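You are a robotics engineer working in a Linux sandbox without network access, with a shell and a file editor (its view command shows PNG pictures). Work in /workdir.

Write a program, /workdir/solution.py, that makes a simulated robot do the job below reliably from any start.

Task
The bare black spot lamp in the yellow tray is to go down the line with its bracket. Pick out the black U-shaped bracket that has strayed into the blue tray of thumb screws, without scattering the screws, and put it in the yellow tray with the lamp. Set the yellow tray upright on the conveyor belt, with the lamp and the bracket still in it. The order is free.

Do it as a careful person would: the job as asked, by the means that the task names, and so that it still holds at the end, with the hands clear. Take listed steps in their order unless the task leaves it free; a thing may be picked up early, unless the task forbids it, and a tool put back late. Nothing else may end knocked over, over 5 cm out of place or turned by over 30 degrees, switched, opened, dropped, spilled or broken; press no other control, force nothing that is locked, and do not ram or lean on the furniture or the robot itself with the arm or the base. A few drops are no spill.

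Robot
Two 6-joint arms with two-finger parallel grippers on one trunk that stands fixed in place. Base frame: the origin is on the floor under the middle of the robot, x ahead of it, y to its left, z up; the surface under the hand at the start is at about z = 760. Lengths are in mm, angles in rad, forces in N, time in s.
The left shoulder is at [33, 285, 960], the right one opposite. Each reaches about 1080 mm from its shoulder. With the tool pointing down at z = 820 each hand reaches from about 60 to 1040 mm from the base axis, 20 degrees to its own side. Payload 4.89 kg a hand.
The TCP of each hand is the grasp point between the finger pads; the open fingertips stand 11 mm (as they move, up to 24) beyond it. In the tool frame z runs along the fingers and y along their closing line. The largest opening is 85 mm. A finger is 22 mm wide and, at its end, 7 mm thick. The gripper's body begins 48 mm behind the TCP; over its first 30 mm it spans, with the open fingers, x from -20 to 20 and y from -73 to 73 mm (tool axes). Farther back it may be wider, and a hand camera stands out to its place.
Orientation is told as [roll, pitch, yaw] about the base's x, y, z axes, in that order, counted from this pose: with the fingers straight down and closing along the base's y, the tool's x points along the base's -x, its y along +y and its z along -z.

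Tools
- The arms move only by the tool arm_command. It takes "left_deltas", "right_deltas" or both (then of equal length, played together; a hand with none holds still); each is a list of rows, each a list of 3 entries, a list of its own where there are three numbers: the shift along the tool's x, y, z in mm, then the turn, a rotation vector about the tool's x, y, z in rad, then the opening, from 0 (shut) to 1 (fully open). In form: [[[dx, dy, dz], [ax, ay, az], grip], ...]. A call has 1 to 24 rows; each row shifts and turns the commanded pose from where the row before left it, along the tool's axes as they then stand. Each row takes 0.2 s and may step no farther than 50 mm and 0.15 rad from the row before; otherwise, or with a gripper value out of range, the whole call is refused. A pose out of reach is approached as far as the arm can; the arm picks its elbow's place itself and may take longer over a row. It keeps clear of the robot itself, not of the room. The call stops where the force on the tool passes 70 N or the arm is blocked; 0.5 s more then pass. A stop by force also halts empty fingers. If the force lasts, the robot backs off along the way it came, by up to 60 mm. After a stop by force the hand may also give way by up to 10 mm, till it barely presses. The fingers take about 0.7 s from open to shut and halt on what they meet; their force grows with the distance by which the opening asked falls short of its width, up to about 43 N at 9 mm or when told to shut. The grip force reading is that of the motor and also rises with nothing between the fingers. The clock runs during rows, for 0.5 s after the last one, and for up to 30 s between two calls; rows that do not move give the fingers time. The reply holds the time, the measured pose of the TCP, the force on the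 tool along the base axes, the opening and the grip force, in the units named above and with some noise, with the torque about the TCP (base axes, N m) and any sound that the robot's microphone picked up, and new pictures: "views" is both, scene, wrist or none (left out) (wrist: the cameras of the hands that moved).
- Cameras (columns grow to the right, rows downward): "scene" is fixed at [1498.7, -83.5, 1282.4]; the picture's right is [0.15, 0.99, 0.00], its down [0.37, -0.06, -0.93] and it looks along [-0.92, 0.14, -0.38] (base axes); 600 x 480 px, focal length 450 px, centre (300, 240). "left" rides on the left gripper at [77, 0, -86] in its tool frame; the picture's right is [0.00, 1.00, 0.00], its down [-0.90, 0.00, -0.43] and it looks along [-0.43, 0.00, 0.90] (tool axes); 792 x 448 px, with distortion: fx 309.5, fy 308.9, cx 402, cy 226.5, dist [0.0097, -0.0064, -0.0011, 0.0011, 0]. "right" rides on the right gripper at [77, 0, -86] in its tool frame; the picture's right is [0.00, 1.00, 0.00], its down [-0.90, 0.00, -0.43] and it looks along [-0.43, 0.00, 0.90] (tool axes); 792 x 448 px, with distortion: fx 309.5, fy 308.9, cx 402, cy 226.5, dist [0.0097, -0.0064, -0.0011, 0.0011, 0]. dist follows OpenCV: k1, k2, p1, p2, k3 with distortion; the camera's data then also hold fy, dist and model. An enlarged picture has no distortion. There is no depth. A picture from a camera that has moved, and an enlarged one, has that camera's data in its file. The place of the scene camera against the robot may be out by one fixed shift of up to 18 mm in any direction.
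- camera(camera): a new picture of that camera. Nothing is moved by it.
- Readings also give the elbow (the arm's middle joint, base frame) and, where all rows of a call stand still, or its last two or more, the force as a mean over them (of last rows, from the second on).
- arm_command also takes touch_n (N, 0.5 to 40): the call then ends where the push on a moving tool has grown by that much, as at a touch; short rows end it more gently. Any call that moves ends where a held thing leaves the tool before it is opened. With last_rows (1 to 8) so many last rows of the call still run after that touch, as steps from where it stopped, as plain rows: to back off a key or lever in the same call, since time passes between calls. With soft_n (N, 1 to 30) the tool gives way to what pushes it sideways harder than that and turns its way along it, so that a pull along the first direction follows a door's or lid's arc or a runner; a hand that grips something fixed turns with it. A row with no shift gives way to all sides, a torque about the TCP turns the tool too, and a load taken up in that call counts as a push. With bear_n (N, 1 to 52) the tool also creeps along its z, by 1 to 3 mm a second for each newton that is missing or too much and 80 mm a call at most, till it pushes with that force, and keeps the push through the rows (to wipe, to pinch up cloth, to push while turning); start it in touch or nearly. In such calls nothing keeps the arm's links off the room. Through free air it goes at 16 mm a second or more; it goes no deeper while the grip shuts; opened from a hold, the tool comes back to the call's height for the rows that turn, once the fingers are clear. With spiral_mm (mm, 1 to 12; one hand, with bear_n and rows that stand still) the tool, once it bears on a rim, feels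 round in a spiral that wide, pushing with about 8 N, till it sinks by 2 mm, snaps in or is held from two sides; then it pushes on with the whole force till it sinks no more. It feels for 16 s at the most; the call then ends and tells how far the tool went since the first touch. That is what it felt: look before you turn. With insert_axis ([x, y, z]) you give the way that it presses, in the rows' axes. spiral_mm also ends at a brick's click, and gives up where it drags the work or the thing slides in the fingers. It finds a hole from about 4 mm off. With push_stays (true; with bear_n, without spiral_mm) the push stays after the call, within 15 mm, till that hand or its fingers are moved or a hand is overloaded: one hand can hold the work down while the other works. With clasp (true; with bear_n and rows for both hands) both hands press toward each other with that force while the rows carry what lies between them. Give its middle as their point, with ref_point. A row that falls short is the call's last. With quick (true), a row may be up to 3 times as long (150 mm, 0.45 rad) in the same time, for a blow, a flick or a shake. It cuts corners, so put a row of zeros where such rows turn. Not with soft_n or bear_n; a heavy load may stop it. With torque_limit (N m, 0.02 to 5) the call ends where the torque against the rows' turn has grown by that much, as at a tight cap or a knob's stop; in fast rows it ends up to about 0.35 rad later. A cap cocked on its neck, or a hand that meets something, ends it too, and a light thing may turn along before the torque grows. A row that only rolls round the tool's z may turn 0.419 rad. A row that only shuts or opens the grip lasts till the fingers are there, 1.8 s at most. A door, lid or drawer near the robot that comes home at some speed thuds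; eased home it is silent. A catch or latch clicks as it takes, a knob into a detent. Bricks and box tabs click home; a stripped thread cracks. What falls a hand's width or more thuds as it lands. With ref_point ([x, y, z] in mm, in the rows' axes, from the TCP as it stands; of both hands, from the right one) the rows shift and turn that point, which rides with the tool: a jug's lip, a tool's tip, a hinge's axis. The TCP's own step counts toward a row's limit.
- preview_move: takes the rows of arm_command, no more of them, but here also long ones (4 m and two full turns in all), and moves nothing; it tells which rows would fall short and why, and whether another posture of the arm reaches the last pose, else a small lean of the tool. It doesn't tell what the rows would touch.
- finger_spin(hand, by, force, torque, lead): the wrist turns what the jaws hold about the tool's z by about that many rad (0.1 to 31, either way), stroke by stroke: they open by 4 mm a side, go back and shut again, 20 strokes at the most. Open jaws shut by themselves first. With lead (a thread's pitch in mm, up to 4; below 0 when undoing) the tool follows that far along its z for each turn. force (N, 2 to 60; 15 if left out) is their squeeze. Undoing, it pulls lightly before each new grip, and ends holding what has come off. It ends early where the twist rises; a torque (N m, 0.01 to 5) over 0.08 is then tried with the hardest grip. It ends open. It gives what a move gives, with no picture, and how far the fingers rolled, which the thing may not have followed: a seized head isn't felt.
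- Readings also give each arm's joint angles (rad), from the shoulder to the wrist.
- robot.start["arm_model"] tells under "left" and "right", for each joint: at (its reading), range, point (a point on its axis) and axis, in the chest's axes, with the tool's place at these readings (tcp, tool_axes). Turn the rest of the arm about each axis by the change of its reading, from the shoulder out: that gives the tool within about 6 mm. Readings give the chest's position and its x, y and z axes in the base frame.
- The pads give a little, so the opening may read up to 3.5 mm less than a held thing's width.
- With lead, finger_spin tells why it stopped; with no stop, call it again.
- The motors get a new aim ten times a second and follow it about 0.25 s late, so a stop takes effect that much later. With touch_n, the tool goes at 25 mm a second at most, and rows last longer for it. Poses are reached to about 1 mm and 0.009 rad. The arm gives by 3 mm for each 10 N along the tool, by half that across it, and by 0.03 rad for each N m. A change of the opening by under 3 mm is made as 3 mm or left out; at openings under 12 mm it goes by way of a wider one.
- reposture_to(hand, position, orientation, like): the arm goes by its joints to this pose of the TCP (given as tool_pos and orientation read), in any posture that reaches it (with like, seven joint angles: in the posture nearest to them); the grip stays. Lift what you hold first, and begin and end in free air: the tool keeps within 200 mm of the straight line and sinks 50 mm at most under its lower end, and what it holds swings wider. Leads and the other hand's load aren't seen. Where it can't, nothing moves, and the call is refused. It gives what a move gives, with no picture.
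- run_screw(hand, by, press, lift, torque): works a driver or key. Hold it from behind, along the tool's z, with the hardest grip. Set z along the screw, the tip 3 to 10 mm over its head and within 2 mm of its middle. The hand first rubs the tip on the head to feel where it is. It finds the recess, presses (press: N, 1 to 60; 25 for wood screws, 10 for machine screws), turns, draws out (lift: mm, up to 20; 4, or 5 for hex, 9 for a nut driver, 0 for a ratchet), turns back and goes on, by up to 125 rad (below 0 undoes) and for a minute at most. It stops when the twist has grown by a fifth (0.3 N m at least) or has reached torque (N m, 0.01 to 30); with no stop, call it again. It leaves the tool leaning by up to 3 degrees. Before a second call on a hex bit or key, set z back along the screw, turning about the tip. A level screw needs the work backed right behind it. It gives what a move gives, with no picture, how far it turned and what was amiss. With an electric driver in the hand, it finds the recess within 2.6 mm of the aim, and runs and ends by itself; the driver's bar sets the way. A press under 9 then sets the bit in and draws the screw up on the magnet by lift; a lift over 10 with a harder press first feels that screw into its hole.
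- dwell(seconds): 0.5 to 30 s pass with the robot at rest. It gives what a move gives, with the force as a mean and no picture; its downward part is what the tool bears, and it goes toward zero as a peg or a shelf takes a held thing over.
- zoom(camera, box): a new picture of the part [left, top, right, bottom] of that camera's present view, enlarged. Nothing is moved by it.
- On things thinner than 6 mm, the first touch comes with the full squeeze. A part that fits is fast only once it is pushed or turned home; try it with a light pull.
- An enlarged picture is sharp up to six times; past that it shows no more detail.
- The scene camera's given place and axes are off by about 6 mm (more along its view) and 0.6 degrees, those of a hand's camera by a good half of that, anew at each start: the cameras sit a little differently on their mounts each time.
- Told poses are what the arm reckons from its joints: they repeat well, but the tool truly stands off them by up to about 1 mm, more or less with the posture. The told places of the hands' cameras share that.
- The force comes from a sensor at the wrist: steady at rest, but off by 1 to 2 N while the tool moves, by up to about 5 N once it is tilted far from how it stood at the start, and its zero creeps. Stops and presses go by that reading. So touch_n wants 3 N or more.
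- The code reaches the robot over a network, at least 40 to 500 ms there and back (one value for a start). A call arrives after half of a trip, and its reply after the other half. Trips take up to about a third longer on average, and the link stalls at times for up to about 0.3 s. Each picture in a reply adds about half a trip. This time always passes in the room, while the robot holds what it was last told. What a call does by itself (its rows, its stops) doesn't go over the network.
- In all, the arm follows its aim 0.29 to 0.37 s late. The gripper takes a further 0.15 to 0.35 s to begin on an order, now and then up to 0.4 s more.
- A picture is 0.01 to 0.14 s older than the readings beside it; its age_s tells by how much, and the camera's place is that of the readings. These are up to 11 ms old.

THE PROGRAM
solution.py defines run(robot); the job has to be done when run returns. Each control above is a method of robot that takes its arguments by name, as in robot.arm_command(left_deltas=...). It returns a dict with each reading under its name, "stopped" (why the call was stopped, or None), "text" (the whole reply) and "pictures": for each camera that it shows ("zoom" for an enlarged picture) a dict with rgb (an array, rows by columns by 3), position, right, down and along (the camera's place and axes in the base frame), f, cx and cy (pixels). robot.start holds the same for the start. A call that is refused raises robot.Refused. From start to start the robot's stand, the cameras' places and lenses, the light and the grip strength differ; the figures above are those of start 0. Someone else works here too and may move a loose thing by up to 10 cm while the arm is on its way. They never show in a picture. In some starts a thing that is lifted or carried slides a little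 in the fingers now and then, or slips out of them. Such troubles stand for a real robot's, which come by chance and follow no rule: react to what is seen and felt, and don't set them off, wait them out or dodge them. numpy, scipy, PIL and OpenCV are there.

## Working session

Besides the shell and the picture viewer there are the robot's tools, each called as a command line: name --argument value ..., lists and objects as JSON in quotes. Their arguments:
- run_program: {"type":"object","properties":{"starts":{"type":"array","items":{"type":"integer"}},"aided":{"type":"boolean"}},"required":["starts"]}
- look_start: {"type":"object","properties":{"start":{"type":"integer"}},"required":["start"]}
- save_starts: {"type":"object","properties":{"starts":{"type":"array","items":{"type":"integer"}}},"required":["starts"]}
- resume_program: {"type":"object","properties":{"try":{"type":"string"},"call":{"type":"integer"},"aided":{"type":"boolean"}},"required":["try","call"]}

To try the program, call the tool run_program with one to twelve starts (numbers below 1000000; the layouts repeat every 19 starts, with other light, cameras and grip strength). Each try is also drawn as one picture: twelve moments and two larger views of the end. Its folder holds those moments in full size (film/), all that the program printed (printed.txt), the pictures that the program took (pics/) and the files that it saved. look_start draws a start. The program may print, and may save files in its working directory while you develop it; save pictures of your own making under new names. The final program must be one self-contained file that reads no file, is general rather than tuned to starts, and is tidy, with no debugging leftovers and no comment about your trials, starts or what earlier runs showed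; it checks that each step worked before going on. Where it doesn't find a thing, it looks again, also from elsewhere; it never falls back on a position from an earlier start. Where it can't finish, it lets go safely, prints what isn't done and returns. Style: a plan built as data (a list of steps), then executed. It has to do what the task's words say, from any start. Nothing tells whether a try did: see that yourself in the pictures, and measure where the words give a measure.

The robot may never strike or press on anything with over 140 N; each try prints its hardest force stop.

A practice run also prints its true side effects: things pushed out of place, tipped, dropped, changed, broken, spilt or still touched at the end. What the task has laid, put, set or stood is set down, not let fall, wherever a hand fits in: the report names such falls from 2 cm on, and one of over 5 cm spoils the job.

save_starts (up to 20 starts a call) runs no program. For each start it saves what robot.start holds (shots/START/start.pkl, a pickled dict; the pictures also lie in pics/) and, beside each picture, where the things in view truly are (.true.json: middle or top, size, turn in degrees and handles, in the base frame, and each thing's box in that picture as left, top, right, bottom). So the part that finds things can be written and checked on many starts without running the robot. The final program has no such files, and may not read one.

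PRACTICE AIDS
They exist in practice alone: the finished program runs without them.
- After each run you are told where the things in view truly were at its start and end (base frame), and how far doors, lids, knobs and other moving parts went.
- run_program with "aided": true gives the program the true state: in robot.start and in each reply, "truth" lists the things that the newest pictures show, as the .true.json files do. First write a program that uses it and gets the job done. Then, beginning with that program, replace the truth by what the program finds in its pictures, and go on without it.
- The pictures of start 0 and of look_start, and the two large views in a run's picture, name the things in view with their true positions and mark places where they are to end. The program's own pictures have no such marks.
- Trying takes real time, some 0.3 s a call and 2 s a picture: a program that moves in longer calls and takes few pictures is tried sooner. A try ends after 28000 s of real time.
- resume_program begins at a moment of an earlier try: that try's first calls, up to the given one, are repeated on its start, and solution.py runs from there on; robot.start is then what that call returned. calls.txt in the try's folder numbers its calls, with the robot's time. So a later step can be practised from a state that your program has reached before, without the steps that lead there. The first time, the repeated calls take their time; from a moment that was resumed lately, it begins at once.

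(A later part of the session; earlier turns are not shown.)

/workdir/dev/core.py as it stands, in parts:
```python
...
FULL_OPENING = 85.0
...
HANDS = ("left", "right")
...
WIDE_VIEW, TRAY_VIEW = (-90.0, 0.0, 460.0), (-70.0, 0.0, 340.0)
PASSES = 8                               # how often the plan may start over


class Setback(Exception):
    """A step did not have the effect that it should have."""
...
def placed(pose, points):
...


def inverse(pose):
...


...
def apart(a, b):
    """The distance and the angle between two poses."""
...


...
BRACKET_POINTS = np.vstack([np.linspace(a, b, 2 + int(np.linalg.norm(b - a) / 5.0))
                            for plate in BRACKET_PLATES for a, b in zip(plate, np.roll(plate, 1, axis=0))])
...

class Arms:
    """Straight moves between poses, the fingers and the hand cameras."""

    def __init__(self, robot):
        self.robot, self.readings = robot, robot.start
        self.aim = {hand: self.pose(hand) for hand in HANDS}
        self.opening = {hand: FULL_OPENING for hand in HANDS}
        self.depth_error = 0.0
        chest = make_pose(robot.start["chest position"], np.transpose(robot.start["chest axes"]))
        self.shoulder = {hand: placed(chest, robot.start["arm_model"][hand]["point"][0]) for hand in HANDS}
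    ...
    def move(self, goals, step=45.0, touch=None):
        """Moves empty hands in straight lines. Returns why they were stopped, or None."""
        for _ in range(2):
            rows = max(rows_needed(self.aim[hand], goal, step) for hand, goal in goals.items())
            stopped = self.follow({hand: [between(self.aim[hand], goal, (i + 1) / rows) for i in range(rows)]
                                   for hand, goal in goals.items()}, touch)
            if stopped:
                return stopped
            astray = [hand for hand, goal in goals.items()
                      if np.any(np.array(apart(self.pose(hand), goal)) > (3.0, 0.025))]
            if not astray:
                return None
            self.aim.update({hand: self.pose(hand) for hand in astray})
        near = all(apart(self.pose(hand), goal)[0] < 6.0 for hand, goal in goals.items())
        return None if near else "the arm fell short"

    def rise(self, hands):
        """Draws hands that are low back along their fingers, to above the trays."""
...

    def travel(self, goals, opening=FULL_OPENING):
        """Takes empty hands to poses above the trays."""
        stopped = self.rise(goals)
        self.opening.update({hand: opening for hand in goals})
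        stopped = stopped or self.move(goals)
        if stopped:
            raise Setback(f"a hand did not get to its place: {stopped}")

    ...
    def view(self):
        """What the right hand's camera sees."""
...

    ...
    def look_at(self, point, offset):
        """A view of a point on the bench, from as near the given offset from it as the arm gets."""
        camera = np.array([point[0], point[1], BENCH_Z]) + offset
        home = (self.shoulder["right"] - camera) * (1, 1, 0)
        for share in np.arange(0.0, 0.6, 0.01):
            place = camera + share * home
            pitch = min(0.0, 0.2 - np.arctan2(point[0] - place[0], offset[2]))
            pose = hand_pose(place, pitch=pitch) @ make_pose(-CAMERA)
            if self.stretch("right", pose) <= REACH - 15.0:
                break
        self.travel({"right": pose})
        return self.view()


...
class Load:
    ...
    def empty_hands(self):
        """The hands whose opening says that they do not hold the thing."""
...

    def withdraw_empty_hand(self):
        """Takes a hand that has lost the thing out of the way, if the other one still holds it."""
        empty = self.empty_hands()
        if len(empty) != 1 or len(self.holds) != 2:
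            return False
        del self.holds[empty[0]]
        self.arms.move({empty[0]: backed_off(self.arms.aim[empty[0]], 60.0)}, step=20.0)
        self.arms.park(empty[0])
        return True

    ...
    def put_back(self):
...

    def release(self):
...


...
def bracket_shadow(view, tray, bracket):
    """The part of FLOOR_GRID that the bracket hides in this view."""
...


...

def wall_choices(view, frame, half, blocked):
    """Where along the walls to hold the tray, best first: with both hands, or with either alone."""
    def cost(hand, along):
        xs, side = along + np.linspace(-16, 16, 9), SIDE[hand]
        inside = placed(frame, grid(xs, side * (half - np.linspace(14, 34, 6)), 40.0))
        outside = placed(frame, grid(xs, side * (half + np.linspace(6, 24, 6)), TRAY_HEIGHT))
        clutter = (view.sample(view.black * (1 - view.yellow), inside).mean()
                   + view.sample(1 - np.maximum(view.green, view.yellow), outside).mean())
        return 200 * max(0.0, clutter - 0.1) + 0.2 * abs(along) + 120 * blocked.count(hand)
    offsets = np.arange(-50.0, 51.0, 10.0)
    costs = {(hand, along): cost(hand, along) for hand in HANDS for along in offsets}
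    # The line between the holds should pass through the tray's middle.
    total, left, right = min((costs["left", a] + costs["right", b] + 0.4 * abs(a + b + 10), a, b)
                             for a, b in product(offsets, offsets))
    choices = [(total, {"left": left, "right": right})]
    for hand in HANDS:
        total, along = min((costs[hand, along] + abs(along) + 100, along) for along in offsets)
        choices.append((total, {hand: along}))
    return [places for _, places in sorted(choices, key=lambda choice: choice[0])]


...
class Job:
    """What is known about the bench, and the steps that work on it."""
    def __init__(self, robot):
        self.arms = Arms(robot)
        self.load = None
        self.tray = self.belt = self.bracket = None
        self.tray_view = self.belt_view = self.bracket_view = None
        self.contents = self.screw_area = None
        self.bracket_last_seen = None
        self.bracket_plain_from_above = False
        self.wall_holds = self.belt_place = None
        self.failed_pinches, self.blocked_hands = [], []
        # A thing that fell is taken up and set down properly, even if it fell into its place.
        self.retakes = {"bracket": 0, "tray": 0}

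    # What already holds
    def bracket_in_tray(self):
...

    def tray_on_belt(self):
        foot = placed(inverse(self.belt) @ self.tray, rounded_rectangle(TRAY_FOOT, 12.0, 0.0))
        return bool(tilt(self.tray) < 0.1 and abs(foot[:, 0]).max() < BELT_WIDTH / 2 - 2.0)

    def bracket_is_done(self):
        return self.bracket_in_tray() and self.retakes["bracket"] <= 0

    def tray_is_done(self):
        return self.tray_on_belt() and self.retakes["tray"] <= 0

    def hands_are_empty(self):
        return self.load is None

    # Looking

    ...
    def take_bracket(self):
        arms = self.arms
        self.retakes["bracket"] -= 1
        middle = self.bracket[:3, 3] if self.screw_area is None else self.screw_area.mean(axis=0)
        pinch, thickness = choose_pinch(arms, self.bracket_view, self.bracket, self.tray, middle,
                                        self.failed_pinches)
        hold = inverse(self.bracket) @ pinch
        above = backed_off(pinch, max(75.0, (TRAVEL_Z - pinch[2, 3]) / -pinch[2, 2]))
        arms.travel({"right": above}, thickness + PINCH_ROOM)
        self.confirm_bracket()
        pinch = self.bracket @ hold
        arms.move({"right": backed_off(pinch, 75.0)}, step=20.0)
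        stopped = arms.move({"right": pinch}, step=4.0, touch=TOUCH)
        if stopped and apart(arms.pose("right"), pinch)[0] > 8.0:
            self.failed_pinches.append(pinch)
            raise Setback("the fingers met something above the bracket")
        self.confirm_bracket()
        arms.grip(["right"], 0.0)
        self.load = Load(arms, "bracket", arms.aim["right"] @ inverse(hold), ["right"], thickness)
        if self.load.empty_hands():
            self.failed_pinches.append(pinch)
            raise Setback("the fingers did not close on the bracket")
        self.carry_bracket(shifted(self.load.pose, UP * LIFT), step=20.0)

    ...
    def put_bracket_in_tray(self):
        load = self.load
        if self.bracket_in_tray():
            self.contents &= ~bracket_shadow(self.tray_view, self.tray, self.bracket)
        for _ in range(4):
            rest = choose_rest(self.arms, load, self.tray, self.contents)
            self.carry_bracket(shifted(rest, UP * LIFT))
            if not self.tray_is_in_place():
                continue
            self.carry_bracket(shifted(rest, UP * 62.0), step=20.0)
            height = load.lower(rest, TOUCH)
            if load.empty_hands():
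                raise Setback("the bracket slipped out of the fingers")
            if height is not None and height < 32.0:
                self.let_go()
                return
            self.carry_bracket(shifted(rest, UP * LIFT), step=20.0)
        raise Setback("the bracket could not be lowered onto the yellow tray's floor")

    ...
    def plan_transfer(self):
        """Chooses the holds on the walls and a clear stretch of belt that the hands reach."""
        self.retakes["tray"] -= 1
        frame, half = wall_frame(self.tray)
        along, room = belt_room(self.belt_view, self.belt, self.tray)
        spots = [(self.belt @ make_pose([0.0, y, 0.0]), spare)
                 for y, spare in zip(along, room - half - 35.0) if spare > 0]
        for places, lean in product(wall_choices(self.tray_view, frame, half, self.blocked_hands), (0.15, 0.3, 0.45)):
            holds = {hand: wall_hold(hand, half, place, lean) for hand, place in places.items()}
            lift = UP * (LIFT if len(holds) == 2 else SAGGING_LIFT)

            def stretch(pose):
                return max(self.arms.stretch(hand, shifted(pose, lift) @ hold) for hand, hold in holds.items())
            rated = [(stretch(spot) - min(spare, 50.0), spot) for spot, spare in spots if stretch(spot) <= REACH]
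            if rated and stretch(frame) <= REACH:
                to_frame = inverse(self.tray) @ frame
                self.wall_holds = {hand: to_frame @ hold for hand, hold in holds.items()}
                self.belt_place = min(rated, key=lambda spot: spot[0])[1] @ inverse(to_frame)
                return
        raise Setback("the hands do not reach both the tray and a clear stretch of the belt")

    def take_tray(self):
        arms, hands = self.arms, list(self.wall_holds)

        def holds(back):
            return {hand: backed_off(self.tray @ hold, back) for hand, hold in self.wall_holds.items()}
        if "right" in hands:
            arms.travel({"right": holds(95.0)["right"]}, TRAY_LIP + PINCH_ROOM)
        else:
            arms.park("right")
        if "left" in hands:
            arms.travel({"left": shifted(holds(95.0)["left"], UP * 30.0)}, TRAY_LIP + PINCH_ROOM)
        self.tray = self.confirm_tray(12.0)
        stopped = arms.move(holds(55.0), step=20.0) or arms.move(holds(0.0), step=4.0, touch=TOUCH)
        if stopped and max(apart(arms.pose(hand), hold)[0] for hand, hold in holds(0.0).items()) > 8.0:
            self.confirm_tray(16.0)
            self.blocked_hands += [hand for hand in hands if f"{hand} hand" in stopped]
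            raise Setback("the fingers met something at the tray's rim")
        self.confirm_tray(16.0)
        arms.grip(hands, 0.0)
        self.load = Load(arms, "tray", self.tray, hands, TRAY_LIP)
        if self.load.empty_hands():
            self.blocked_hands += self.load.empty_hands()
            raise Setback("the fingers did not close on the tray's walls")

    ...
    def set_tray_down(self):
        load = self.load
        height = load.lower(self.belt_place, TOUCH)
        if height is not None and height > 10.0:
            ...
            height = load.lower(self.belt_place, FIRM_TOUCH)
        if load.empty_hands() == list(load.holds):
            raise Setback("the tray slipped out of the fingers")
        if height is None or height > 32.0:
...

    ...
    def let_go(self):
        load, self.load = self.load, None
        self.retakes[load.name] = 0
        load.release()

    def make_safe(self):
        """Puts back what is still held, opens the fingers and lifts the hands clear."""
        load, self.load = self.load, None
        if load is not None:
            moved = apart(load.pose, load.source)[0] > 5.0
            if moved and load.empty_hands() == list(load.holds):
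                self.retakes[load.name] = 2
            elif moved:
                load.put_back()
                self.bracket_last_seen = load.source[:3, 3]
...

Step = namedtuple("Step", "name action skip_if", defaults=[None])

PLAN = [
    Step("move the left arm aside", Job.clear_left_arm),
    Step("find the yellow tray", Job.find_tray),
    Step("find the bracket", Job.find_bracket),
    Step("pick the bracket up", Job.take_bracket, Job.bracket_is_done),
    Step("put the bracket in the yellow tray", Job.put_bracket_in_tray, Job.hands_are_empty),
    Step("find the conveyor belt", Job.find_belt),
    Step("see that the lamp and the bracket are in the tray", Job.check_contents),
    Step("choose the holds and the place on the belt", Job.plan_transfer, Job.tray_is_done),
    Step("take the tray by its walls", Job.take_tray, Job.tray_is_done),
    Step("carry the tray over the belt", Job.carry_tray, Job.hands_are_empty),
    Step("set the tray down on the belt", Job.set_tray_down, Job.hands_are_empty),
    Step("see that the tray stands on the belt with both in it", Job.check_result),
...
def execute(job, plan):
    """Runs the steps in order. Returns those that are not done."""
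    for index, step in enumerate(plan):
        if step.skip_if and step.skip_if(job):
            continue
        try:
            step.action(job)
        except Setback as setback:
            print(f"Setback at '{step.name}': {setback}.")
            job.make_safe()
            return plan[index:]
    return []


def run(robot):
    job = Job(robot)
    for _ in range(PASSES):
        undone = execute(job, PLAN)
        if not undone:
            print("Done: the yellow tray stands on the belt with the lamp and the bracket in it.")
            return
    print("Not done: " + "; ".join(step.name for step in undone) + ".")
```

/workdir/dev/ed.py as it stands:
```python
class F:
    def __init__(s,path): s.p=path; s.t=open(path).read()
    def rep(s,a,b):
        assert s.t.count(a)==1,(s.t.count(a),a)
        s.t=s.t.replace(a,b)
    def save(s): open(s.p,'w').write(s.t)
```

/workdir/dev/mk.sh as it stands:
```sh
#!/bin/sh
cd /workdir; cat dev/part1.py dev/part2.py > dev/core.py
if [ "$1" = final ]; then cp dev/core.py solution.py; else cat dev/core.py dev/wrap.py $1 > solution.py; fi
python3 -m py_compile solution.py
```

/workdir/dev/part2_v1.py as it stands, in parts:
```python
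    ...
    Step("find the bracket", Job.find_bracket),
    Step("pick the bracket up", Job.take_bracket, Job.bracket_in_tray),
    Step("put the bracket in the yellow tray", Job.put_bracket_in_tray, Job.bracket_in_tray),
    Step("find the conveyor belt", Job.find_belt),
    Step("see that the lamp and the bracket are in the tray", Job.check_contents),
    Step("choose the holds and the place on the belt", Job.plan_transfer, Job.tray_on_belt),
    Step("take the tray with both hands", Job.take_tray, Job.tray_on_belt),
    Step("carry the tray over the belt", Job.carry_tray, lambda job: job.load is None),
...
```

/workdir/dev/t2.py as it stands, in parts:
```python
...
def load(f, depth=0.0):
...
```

```bash
cd /workdir; cp dev/part2.py dev/part2_v2.py; cp dev/part1.py dev/part1_v2.py; cat > /tmp/e.py <<'EOF'
import sys; sys.path.insert(0,'dev')
from ed import F
f=F('dev/part2.py')
f.rep('''        # A thing that fell is taken up and set down properly, even if it fell into its place.
        self.retakes = {"bracket": 0, "tray": 0}
''','')
f.rep('''        self.wall_holds = self.belt_place = None
        self.failed_pinches, self.blocked_hands = [], []
''','''        self.wall_places = self.wall_holds = self.belt_place = None
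        self.failed_pinches, self.failed_places = [], []
''')
f.rep('''    def tray_on_belt(self):
        foot =''','''    def tray_on_belt(self):
        if self.belt is None or self.load is not None:
            return False
        foot =''')
f.rep('''    def bracket_is_done(self):
        return self.bracket_in_tray() and self.retakes["bracket"] <= 0

    def tray_is_done(self):
        return self.tray_on_belt() and self.retakes["tray"] <= 0

    def hands_are_empty(self):
        return self.load is None

''','')
f.rep('''        self.retakes["bracket"] -= 1
''','')
f.rep('''        if self.bracket_in_tray():
            self.contents &= ~bracket_shadow(self.tray_view, self.tray, self.bracket)
''','''        self.contents &= ~bracket_shadow(self.tray_view, self.tray, self.bracket)
''')
f.rep('''        self.retakes["tray"] -= 1
''','')
f.rep('''        for places, lean in product(wall_choices(self.tray_view, frame, half, self.blocked_hands), (0.15, 0.3, 0.45)):
''','''        choices = wall_choices(self.tray_view, frame, half, self.bracket, self.failed_places)
        for places, lean in product(choices, (0.15, 0.3, 0.45)):
''')
f.rep('''                self.wall_holds = {hand: to_frame @ hold for hand, hold in holds.items()}
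''','''                self.wall_places, self.wall_holds = places, {hand: to_frame @ hold for hand, hold in holds.items()}
''')
f.rep('''            self.blocked_hands += [hand for hand in hands if f"{hand} hand" in stopped]
''','''            self.failed_places += [(hand, self.wall_places[hand]) for hand in hands if f"{hand} hand" in stopped]
''')
f.rep('''            self.blocked_hands += self.load.empty_hands()
''','''            self.failed_places += [(hand, self.wall_places[hand]) for hand in self.load.empty_hands()]
''')
f.rep('''def wall_choices(view, frame, half, blocked):
    """Where along the walls to hold the tray, best first: with both hands, or with either alone."""
    def cost(hand, along):
''','''def wall_choices(view, frame, half, bracket, failed):
    """Where along the walls to hold the tray, best first: with both hands, or with either alone."""
    x, y, z = placed(inverse(frame) @ bracket, BRACKET_POINTS).T

    def cost(hand, along):
''')
f.rep('''        return 200 * max(0.0, clutter - 0.1) + 0.2 * abs(along) + 120 * blocked.count(hand)
''','''        meets_bracket = np.any((abs(x - along) < 24.0) & (side * y > half - 42.0) & (z > 20.0))
        failures = sum(100 if abs(along - place) < 25.0 else 30 for other, place in failed if other == hand)
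        return 200 * max(0.0, clutter - 0.1) + 100 * meets_bracket + failures + 0.2 * abs(along)
''')
f.rep('''        load, self.load = self.load, None
        self.retakes[load.name] = 0
        load.release()
''','''        load, self.load = self.load, None
        load.release()
''')
f.rep('''        load, self.load = self.load, None
        if load is not None:
            moved = apart(load.pose, load.source)[0] > 5.0
            if moved and load.empty_hands() == list(load.holds):
                self.retakes[load.name] = 2
            elif moved:
                load.put_back()
                self.bracket_last_seen = load.source[:3, 3]
                if load.name == "tray":
                    self.tray = load.source
            load.release()
        self.arms.rise(HANDS)
''','''        load = self.load
        if load is not None:
            if not load.is_lost() and apart(load.pose, load.source)[0] > 5.0:
                load.put_back()
                self.bracket_last_seen = load.source[:3, 3]
                if load.name == "tray":
                    self.tray = load.source
            self.let_go()
        self.arms.rise(HANDS)
''')
f.rep('''    def withdraw_empty_hand(self):
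''','''    def is_lost(self):
        return len(self.empty_hands()) == len(self.holds)

    def withdraw_empty_hand(self):
''')
f.rep('''        if load.empty_hands() == list(load.holds):
            raise Setback("the tray slipped''','''        if load.is_lost():
            raise Setback("the tray slipped''')
f.rep('''Job.take_bracket, Job.bracket_is_done)''','''Job.take_bracket, Job.bracket_in_tray)''')
f.rep('''Job.put_bracket_in_tray, Job.hands_are_empty)''','''Job.put_bracket_in_tray, Job.bracket_in_tray)''')
f.rep('''Job.plan_transfer, Job.tray_is_done)''','''Job.plan_transfer, Job.tray_on_belt)''')
f.rep('''Job.take_tray, Job.tray_is_done)''','''Job.take_tray, Job.tray_on_belt)''')
f.rep('''Job.carry_tray, Job.hands_are_empty)''','''Job.carry_tray, Job.tray_on_belt)''')
f.rep('''Job.set_tray_down, Job.hands_are_empty)''','''Job.set_tray_down, Job.tray_on_belt)''')
f.rep('''Step = namedtuple("Step", "name action skip_if", defaults=[None])''','''Step = namedtuple("Step", "name action done", defaults=[lambda job: False])''')
f.rep('''    """Runs the steps in order. Returns those that are not done."""
    for index, step in enumerate(plan):
        if step.skip_if and step.skip_if(job):
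            continue
        try:
            step.action(job)
        except Setback as setback:
            print(f"Setback at '{step.name}': {setback}.")
            job.make_safe()
            return plan[index:]
    return []


def run(robot):
    job = Job(robot)
    for _ in range(PASSES):
        undone = execute(job, PLAN)
        if not undone:
            print("Done: the yellow tray stands on the belt with the lamp and the bracket in it.")
            return
    print("Not done: " + "; ".join(step.name for step in undone) + ".")
''','''    """Runs the steps in order, starting over after a setback. Returns the steps that are not done."""
    setbacks, index = [], 0
    while index < len(plan):
        step = plan[index]
        try:
            if not step.done(job):
                step.action(job)
            index += 1
        except Setback as setback:
            print(f"Setback at '{step.name}': {setback}.")
            job.make_safe()
            setbacks.append(str(setback))
            if len(setbacks) >= MOST_SETBACKS or setbacks.count(str(setback)) >= MOST_REPEATS:
                break
            index = 0
    return [step for step in plan[index:] if not step.done(job)]


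def run(robot):
    undone = execute(Job(robot), PLAN)
    if undone:
        print("Not done: " + "; ".join(step.name for step in undone) + ".")
    else:
        print("Done: the yellow tray stands on the belt with the lamp and the bracket in it.")
''')
f.rep('''        return None if near else "the arm fell short"
''','''        return None if near else FELL_SHORT
''')
f.rep('''    def travel(self, goals, opening=FULL_OPENING):
        """Takes empty hands to poses above the trays."""
        stopped = self.rise(goals)
        self.opening.update({hand: opening for hand in goals})
        stopped = stopped or self.move(goals)
        if stopped:
''','''    def travel(self, goals, opening=FULL_OPENING, exact=True):
        """Takes empty hands to poses above the trays."""
        stopped = self.rise(goals)
        self.opening.update({hand: opening for hand in goals})
        stopped = stopped or self.move(goals)
        if stopped and (exact or stopped != FELL_SHORT):
''')
f.rep('''        self.travel({"right": pose})
        return self.view()''','''        self.travel({"right": pose}, exact=False)
        return self.view()''')
f.rep('''class Arms:
''','''FELL_SHORT = "the arm fell short"


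class Arms:
''')
f.save()
f=F('dev/part1.py')
f.rep('''PASSES = 8                               # how often the plan may start over
''','''MOST_SETBACKS, MOST_REPEATS = 10, 4      # the job is given up at so many in all, or of one kind
''')
f.save()
EOF
python3 /tmp/e.py; dev/mk.sh dev/sab3.py; grep -n "retake\|blocked_hands\|PASSES" dev/core.py; awk 'length>120' dev/core.py
```

```text
(no output)
```

run_program --starts '[1004,1006,1007,1009,2006,3002]' --aided true

```text
start 1004: the program ran to its end; ended at 265 s after 114 calls; force stops 0; side effects: none; picture: runs/017_start1004/film.png
truly, at the start (base frame, mm): reserve lamp bracket middle [510.0, 230.0, 792.0], turned -90.0 degrees; pass tray middle [580.0, -318.0, 787.0], turned -90.0 degrees; conveyor belt middle [847.0, 400.0, 730.0], turned -90.0 degrees; white lamp wire middle [564.0, -298.0, 796.0]; black lamp wire middle [567.0, -296.0, 795.0]; L-103 lamp plug middle [521.0, -250.0, 768.0], turned 70.0 degrees; spot lamp middle [550.0, -350.0, 788.0], turned -90.0 degrees; lamp bracket middle [520.0, 443.0, 847.0], turned -40.0 degrees; lamp bracket middle [469.0, 420.0, 862.0], turned 140.0 degrees; thumb screw middle [558.0, 202.0, 777.0], turned -24.0 degrees; thumb screw middle [462.0, 169.0, 782.0], turned 152.0 degrees; thumb screw middle [455.0, 153.0, 777.0], turned 44.0 degrees; thumb screw middle [579.0, 209.0, 771.0], turned 111.0 degrees; thumb screw middle [472.0, 150.0, 772.0], turned -97.0 degrees; thumb screw middle [463.0, 119.0, 780.0], turned -32.0 degrees; thumb screw middle [570.0, 157.0, 771.0], turned 33.0 degrees
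truly, at the end (base frame, mm): reserve lamp bracket middle [860.0, -5.0, 792.0], turned 114.0 degrees; pass tray middle [845.0, -56.0, 787.0], turned -90.0 degrees; conveyor belt middle [847.0, 400.0, 730.0], turned -90.0 degrees; white lamp wire middle [829.0, -36.0, 796.0]; black lamp wire middle [833.0, -34.0, 795.0]; spot lamp middle [815.0, -88.0, 788.0], turned -90.0 degrees; lamp bracket middle [482.0, 669.0, 900.0], turned 85.0 degrees; lamp bracket middle [511.0, 523.0, 899.0], turned -68.0 degrees; L-103 lamp plug middle [787.0, 11.0, 768.0], turned 71.0 degrees; lamp bracket middle [481.0, 526.0, 893.0], turned -144.0 degrees; lamp bracket middle [454.0, 651.0, 896.0], turned 83.0 degrees; lamp bracket middle [563.0, 596.0, 876.0], turned -159.0 degrees; lamp bracket middle [454.0, 561.0, 865.0], turned 152.0 degrees; lamp bracket middle [559.0, 570.0, 865.0], turned 101.0 degrees; lamp bracket middle [465.0, 616.0, 860.0], turned -24.0 degrees; lamp bracket middle [496.0, 693.0, 874.0], turned -99.0 degrees
truly, parts that move: test button slides from 0 (shut) to 4 (open) mm: -0 at the start, -0 to -0 on the way, -0 at the end; tester power switch turns from 0 (shut) to 90 (open) degrees: 0 at the start, 0 to 0 on the way, 0 at the end
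bracket dropped at share 0.80
Setback at 'put the bracket in the yellow tray': the bracket slipped out of the fingers.
Setback at 'pick the bracket up': the fingers met something above the bracket.
solution.py:882: UserWarning: Gimbal lock detected. Setting third angle to zero since it is not possible to uniquely determine all angles.
  fit = search_bracket(views, area)
Setback at 'pick the bracket up': the fingers met something above the bracket.
Setback at 'pick the bracket up': the fingers met something above the bracket.
Done: the yellow tray stands on the belt with the lamp and the bracket in it.

start 1006: the program ran to its end; ended at 121 s after 50 calls; force stops 0; side effects: stock bracket was dropped, not set down; reserve lamp bracket was let fall 7 cm into its place; picture: runs/017_start1006/film.png
truly, at the start (base frame, mm): reserve lamp bracket middle [510.0, 230.0, 792.0], turned -90.0 degrees; pass tray middle [580.0, -318.0, 787.0], turned -90.0 degrees; conveyor belt middle [847.0, 400.0, 730.0], turned -90.0 degrees; black lamp wire middle [567.0, -296.0, 795.0]; white lamp wire middle [564.0, -298.0, 796.0]; lamp bracket middle [597.0, 474.0, 866.0], turned -32.0 degrees; lamp bracket middle [606.0, 471.0, 882.0], turned -136.0 degrees; lamp bracket middle [520.0, 443.0, 847.0], turned -40.0 degrees; spot lamp middle [550.0, -350.0, 788.0], turned -90.0 degrees; lamp bracket middle [603.0, 469.0, 854.0], turned 73.0 degrees; lamp bracket middle [572.0, 478.0, 859.0], turned 117.0 degrees; L-103 lamp plug middle [521.0, -250.0, 768.0], turned 70.0 degrees; thumb screw middle [648.0, 257.0, 774.0], turned 47.0 degrees; thumb screw middle [650.0, 218.0, 775.0], turned 117.0 degrees; thumb screw middle [609.0, 212.0, 777.0],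 turned 105.0 degrees; lamp bracket middle [469.0, 420.0, 862.0], turned 140.0 degrees
truly, at the end (base frame, mm): reserve lamp bracket middle [871.0, 23.0, 802.0], turned -68.0 degrees; pass tray middle [846.0, -12.0, 787.0], turned -90.0 degrees; conveyor belt middle [847.0, 400.0, 730.0], turned -90.0 degrees; white lamp wire middle [827.0, 6.0, 796.0]; black lamp wire middle [831.0, 8.0, 795.0]; spot lamp middle [815.0, -46.0, 788.0], turned -90.0 degrees; lamp bracket middle [511.0, 523.0, 899.0], turned -68.0 degrees; L-103 lamp plug middle [783.0, 55.0, 768.0], turned 68.0 degrees; lamp bracket middle [481.0, 526.0, 893.0], turned -144.0 degrees; lamp bracket middle [563.0, 596.0, 876.0], turned -159.0 degrees; lamp bracket middle [454.0, 561.0, 865.0], turned 152.0 degrees; lamp bracket middle [559.0, 570.0, 865.0], turned 101.0 degrees; lamp bracket middle [465.0, 616.0, 860.0], turned -24.0 degrees; lamp bracket middle [504.0, 613.0, 845.0], turned 24.0 degrees; lamp bracket middle [450.0, 553.0, 837.0], turned -106.0 degrees; lamp bracket middle [557.0, 602.0, 866.0], turned 24.0 degrees
truly, parts that move: test button slides from 0 (shut) to 4 (open) mm: -0 at the start, -0 to -0 on the way, -0 at the end; tester power switch turns from 0 (shut) to 90 (open) degrees: 0 at the start, 0 to 0 on the way, 0 at the end
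bracket dropped at share 0.87
Setback at 'put the bracket in the yellow tray': the bracket slipped out of the fingers.
solution.py:882: UserWarning: Gimbal lock detected. Setting third angle to zero since it is not possible to uniquely determine all angles.
  fit = search_bracket(views, area)
solution.py:894: UserWarning: Gimbal lock detected. Setting third angle to zero since it is not possible to uniquely determine all angles.
  fit = search_bracket([self.tray_view], floor)
Done: the yellow tray stands on the belt with the lamp and the bracket in it.

start 1007: the program ran to its end; ended at 133 s after 64 calls; force stops 0; side effects: none; picture: runs/017_start1007/film.png
truly, at the start (base frame, mm): reserve lamp bracket middle [560.0, 230.0, 792.0], turned -90.0 degrees; pass tray middle [630.0, -318.0, 787.0], turned -90.0 degrees; conveyor belt middle [897.0, 400.0, 730.0], turned -90.0 degrees; white lamp wire middle [614.0, -298.0, 796.0]; black lamp wire middle [617.0, -296.0, 795.0]; L-103 lamp plug middle [571.0, -250.0, 768.0], turned 70.0 degrees; spot lamp middle [600.0, -350.0, 788.0], turned -90.0 degrees; thumb screw middle [608.0, 202.0, 777.0], turned -24.0 degrees; thumb screw middle [512.0, 169.0, 782.0], turned 152.0 degrees; thumb screw middle [505.0, 153.0, 777.0], turned 44.0 degrees; thumb screw middle [620.0, 157.0, 771.0], turned 33.0 degrees; thumb screw middle [513.0, 119.0, 780.0], turned -32.0 degrees; screw tray middle [604.0, 120.0, 790.0], turned -92.0 degrees; thumb screw middle [522.0, 150.0, 772.0], turned -97.0 degrees; thumb screw middle [629.0, 209.0, 771.0], turned 111.0 degrees; thumb screw middle [620.0, 190.0, 774.0], turned -64.0 degrees
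truly, at the end (base frame, mm): reserve lamp bracket middle [937.0, 13.0, 792.0], turned -90.0 degrees; pass tray middle [896.0, -16.0, 787.0], turned -90.0 degrees; conveyor belt middle [897.0, 400.0, 730.0], turned -90.0 degrees; white lamp wire middle [879.0, 3.0, 796.0]; spot lamp middle [866.0, -50.0, 788.0], turned -90.0 degrees; black lamp wire middle [883.0, 5.0, 795.0]; lamp bracket middle [561.0, 523.0, 899.0], turned -68.0 degrees; lamp bracket middle [504.0, 651.0, 896.0], turned 83.0 degrees; L-103 lamp plug middle [836.0, 50.0, 768.0], turned 70.0 degrees; lamp bracket middle [531.0, 526.0, 893.0], turned -144.0 degrees; lamp bracket middle [504.0, 561.0, 865.0], turned 152.0 degrees; lamp bracket middle [500.0, 553.0, 837.0], turned -106.0 degrees; lamp bracket middle [499.0, 569.0, 830.0], turned -75.0 degrees; lamp bracket middle [546.0, 545.0, 839.0], turned 104.0 degrees; lamp bracket middle [609.0, 570.0, 865.0], turned 101.0 degrees; thumb screw middle [704.0, 71.0, 772.0], turned -180.0 degrees
truly, parts that move: test button slides from 0 (shut) to 4 (open) mm: -0 at the start, -0 to -0 on the way, -0 at the end; tester power switch turns from 0 (shut) to 90 (open) degrees: 0 at the start, 0 to 0 on the way, 0 at the end
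bracket dropped at share 0.07
Setback at 'put the bracket in the yellow tray': the bracket slipped out of the fingers.
Done: the yellow tray stands on the belt with the lamp and the bracket in it.

start 1009: the program ran to its end; ended at 147 s after 64 calls; force stops 0; side effects: none; picture: runs/017_start1009/film.png
truly, at the start (base frame, mm): reserve lamp bracket middle [510.0, 230.0, 792.0], turned -90.0 degrees; pass tray middle [580.0, -318.0, 787.0], turned -90.0 degrees; conveyor belt middle [847.0, 400.0, 730.0], turned -90.0 degrees; thumb screw middle [558.0, 202.0, 777.0], turned -24.0 degrees; thumb screw middle [462.0, 169.0, 782.0], turned 152.0 degrees; thumb screw middle [455.0, 153.0, 777.0], turned 44.0 degrees; thumb screw middle [570.0, 157.0, 771.0], turned 33.0 degrees; screw tray middle [554.0, 120.0, 790.0], turned -92.0 degrees; thumb screw middle [463.0, 119.0, 780.0], turned -32.0 degrees; thumb screw middle [472.0, 150.0, 772.0], turned -97.0 degrees; thumb screw middle [579.0, 209.0, 771.0], turned 111.0 degrees; thumb screw middle [570.0, 190.0, 774.0], turned -64.0 degrees; thumb screw middle [588.0, 150.0, 771.0], turned -138.0 degrees; thumb screw middle [597.0, 176.0, 774.0], turned 37.0 degrees; thumb screw middle [573.0, 132.0, 771.0], turned 120.0 degrees; thumb screw middle [597.0, 138.0, 775.0], turned 120.0 degrees
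truly, at the end (base frame, mm): reserve lamp bracket middle [888.0, 21.0, 792.0], turned -90.0 degrees; pass tray middle [848.0, -12.0, 787.0], turned -90.0 degrees; conveyor belt middle [847.0, 400.0, 730.0], turned -90.0 degrees; white lamp wire middle [830.0, 7.0, 796.0]; black lamp wire middle [833.0, 10.0, 795.0]; spot lamp middle [818.0, -45.0, 788.0], turned -90.0 degrees; lamp bracket middle [482.0, 669.0, 900.0], turned 85.0 degrees; lamp bracket middle [511.0, 523.0, 899.0], turned -68.0 degrees; L-103 lamp plug middle [786.0, 54.0, 768.0], turned 70.0 degrees; lamp bracket middle [481.0, 526.0, 893.0], turned -144.0 degrees; lamp bracket middle [454.0, 651.0, 896.0], turned 83.0 degrees; lamp bracket middle [563.0, 596.0, 876.0], turned -159.0 degrees; lamp bracket middle [454.0, 561.0, 865.0], turned 152.0 degrees; lamp bracket middle [559.0, 570.0, 865.0], turned 101.0 degrees; lamp bracket middle [450.0, 553.0, 837.0], turned -106.0 degrees; lamp bracket middle [557.0, 602.0, 866.0], turned 24.0 degrees
truly, parts that move: test button slides from 0 (shut) to 4 (open) mm: -0 at the start, -0 to -0 on the way, -0 at the end; tester power switch turns from 0 (shut) to 90 (open) degrees: 0 at the start, 0 to 0 on the way, 0 at the end
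bracket dropped at share 0.06
Setback at 'put the bracket in the yellow tray': the bracket slipped out of the fingers.
Done: the yellow tray stands on the belt with the lamp and the bracket in it.

start 2006: the program ran to its end; ended at 114 s after 53 calls; force stops 0; side effects: none; picture: runs/017_start2006/film.png
truly, at the start (base frame, mm): reserve lamp bracket middle [510.0, 230.0, 792.0], turned -90.0 degrees; pass tray middle [580.0, -318.0, 787.0], turned -90.0 degrees; conveyor belt middle [847.0, 400.0, 730.0], turned -90.0 degrees; thumb screw middle [609.0, 212.0, 777.0], turned 105.0 degrees; thumb screw middle [650.0, 218.0, 775.0], turned 117.0 degrees; thumb screw middle [643.0, 185.0, 774.0], turned -65.0 degrees; thumb screw middle [626.0, 185.0, 771.0], turned -100.0 degrees; thumb screw middle [597.0, 176.0, 774.0], turned 37.0 degrees; thumb screw middle [579.0, 209.0, 771.0], turned 111.0 degrees; thumb screw middle [625.0, 202.0, 774.0], turned 133.0 degrees; thumb screw middle [629.0, 146.0, 775.0], turned -131.0 degrees; thumb screw middle [641.0, 218.0, 774.0], turned 110.0 degrees; thumb screw middle [641.0, 165.0, 775.0], turned -50.0 degrees; thumb screw middle [616.0, 166.0, 771.0], turned 49.0 degrees; thumb screw middle [590.0, 203.0, 774.0], turned -129.0 degrees; thumb screw middle [648.0, 257.0, 774.0], turned 47.0 degrees
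truly, at the end (base frame, mm): reserve lamp bracket middle [889.0, 22.0, 792.0], turned -90.0 degrees; pass tray middle [848.0, -12.0, 787.0], turned -90.0 degrees; conveyor belt middle [847.0, 400.0, 730.0], turned -90.0 degrees; white lamp wire middle [833.0, 8.0, 796.0]; black lamp wire middle [836.0, 10.0, 795.0]; spot lamp middle [818.0, -45.0, 788.0], turned -90.0 degrees; lamp bracket middle [482.0, 669.0, 900.0], turned 85.0 degrees; lamp bracket middle [511.0, 523.0, 899.0], turned -68.0 degrees; L-103 lamp plug middle [790.0, 55.0, 768.0], turned 70.0 degrees; lamp bracket middle [481.0, 526.0, 893.0], turned -144.0 degrees; lamp bracket middle [454.0, 651.0, 896.0], turned 83.0 degrees; lamp bracket middle [563.0, 596.0, 876.0], turned -159.0 degrees; lamp bracket middle [454.0, 561.0, 865.0], turned 152.0 degrees; lamp bracket middle [465.0, 616.0, 860.0], turned -24.0 degrees; lamp bracket middle [559.0, 570.0, 865.0], turned 101.0 degrees; lamp bracket middle [496.0, 693.0, 874.0], turned -99.0 degrees
truly, parts that move: test button slides from 0 (shut) to 4 (open) mm: -0 at the start, -0 to -0 on the way, -0 at the end; tester power switch turns from 0 (shut) to 90 (open) degrees: 0 at the start, 0 to 0 on the way, 0 at the end
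['left'] lose(s) the tray in move 2 at share 0.87
Done: the yellow tray stands on the belt with the lamp and the bracket in it.

start 3002: the program ran to its end; ended at 215 s after 86 calls; force stops 0; side effects: none; picture: runs/017_start3002/film.png
truly, at the start (base frame, mm): reserve lamp bracket middle [560.0, 230.0, 792.0], turned -90.0 degrees; pass tray middle [630.0, -317.0, 787.0], turned -90.0 degrees; conveyor belt middle [897.0, 400.0, 730.0], turned -90.0 degrees; thumb screw middle [505.0, 153.0, 777.0], turned 44.0 degrees; thumb screw middle [512.0, 169.0, 782.0], turned 152.0 degrees; thumb screw middle [513.0, 119.0, 780.0], turned -32.0 degrees; thumb screw middle [522.0, 150.0, 772.0], turned -97.0 degrees; thumb screw middle [492.0, 166.0, 779.0], turned 90.0 degrees; thumb screw middle [489.0, 193.0, 771.0], turned 129.0 degrees; thumb screw middle [506.0, 132.0, 772.0], turned -107.0 degrees; thumb screw middle [490.0, 230.0, 771.0], turned 144.0 degrees; thumb screw middle [523.0, 166.0, 772.0], turned 57.0 degrees; thumb screw middle [503.0, 174.0, 772.0], turned 109.0 degrees; thumb screw middle [499.0, 107.0, 776.0], turned -12.0 degrees; thumb screw middle [491.0, 246.0, 774.0], turned 36.0 degrees; thumb screw middle [488.0, 154.0, 775.0], turned -160.0 degrees
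truly, at the end (base frame, mm): reserve lamp bracket middle [942.0, -16.0, 792.0], turned -90.0 degrees; pass tray middle [897.0, -16.0, 787.0], turned -90.0 degrees; conveyor belt middle [897.0, 400.0, 730.0], turned -90.0 degrees; white lamp wire middle [879.0, 4.0, 796.0]; spot lamp middle [867.0, -48.0, 788.0], turned -90.0 degrees; black lamp wire middle [883.0, 6.0, 795.0]; lamp bracket middle [561.0, 523.0, 899.0], turned -68.0 degrees; L-103 lamp plug middle [836.0, 52.0, 768.0], turned 69.0 degrees; lamp bracket middle [531.0, 526.0, 893.0], turned -144.0 degrees; lamp bracket middle [504.0, 561.0, 865.0], turned 152.0 degrees; lamp bracket middle [499.0, 553.0, 837.0], turned -106.0 degrees; lamp bracket middle [498.0, 569.0, 830.0], turned -75.0 degrees; lamp bracket middle [546.0, 546.0, 839.0], turned 104.0 degrees; lamp bracket middle [609.0, 570.0, 865.0], turned 101.0 degrees; thumb screw middle [704.0, 71.0, 772.0], turned -180.0 degrees; lamp bracket middle [607.0, 602.0, 866.0], turned 24.0 degrees
truly, parts that move: test button slides from 0 (shut) to 4 (open) mm: -0 at the start, -0 to -0 on the way, -0 at the end; tester power switch turns from 0 (shut) to 90 (open) degrees: 0 at the start, 0 to 0 on the way, 0 at the end
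['left', 'right'] lose(s) the tray in move 1 at share 0.15
Setback at 'carry the tray over the belt': the tray could not be carried: the held thing left the tool.
Done: the yellow tray stands on the belt with the lamp and the bracket in it.
```

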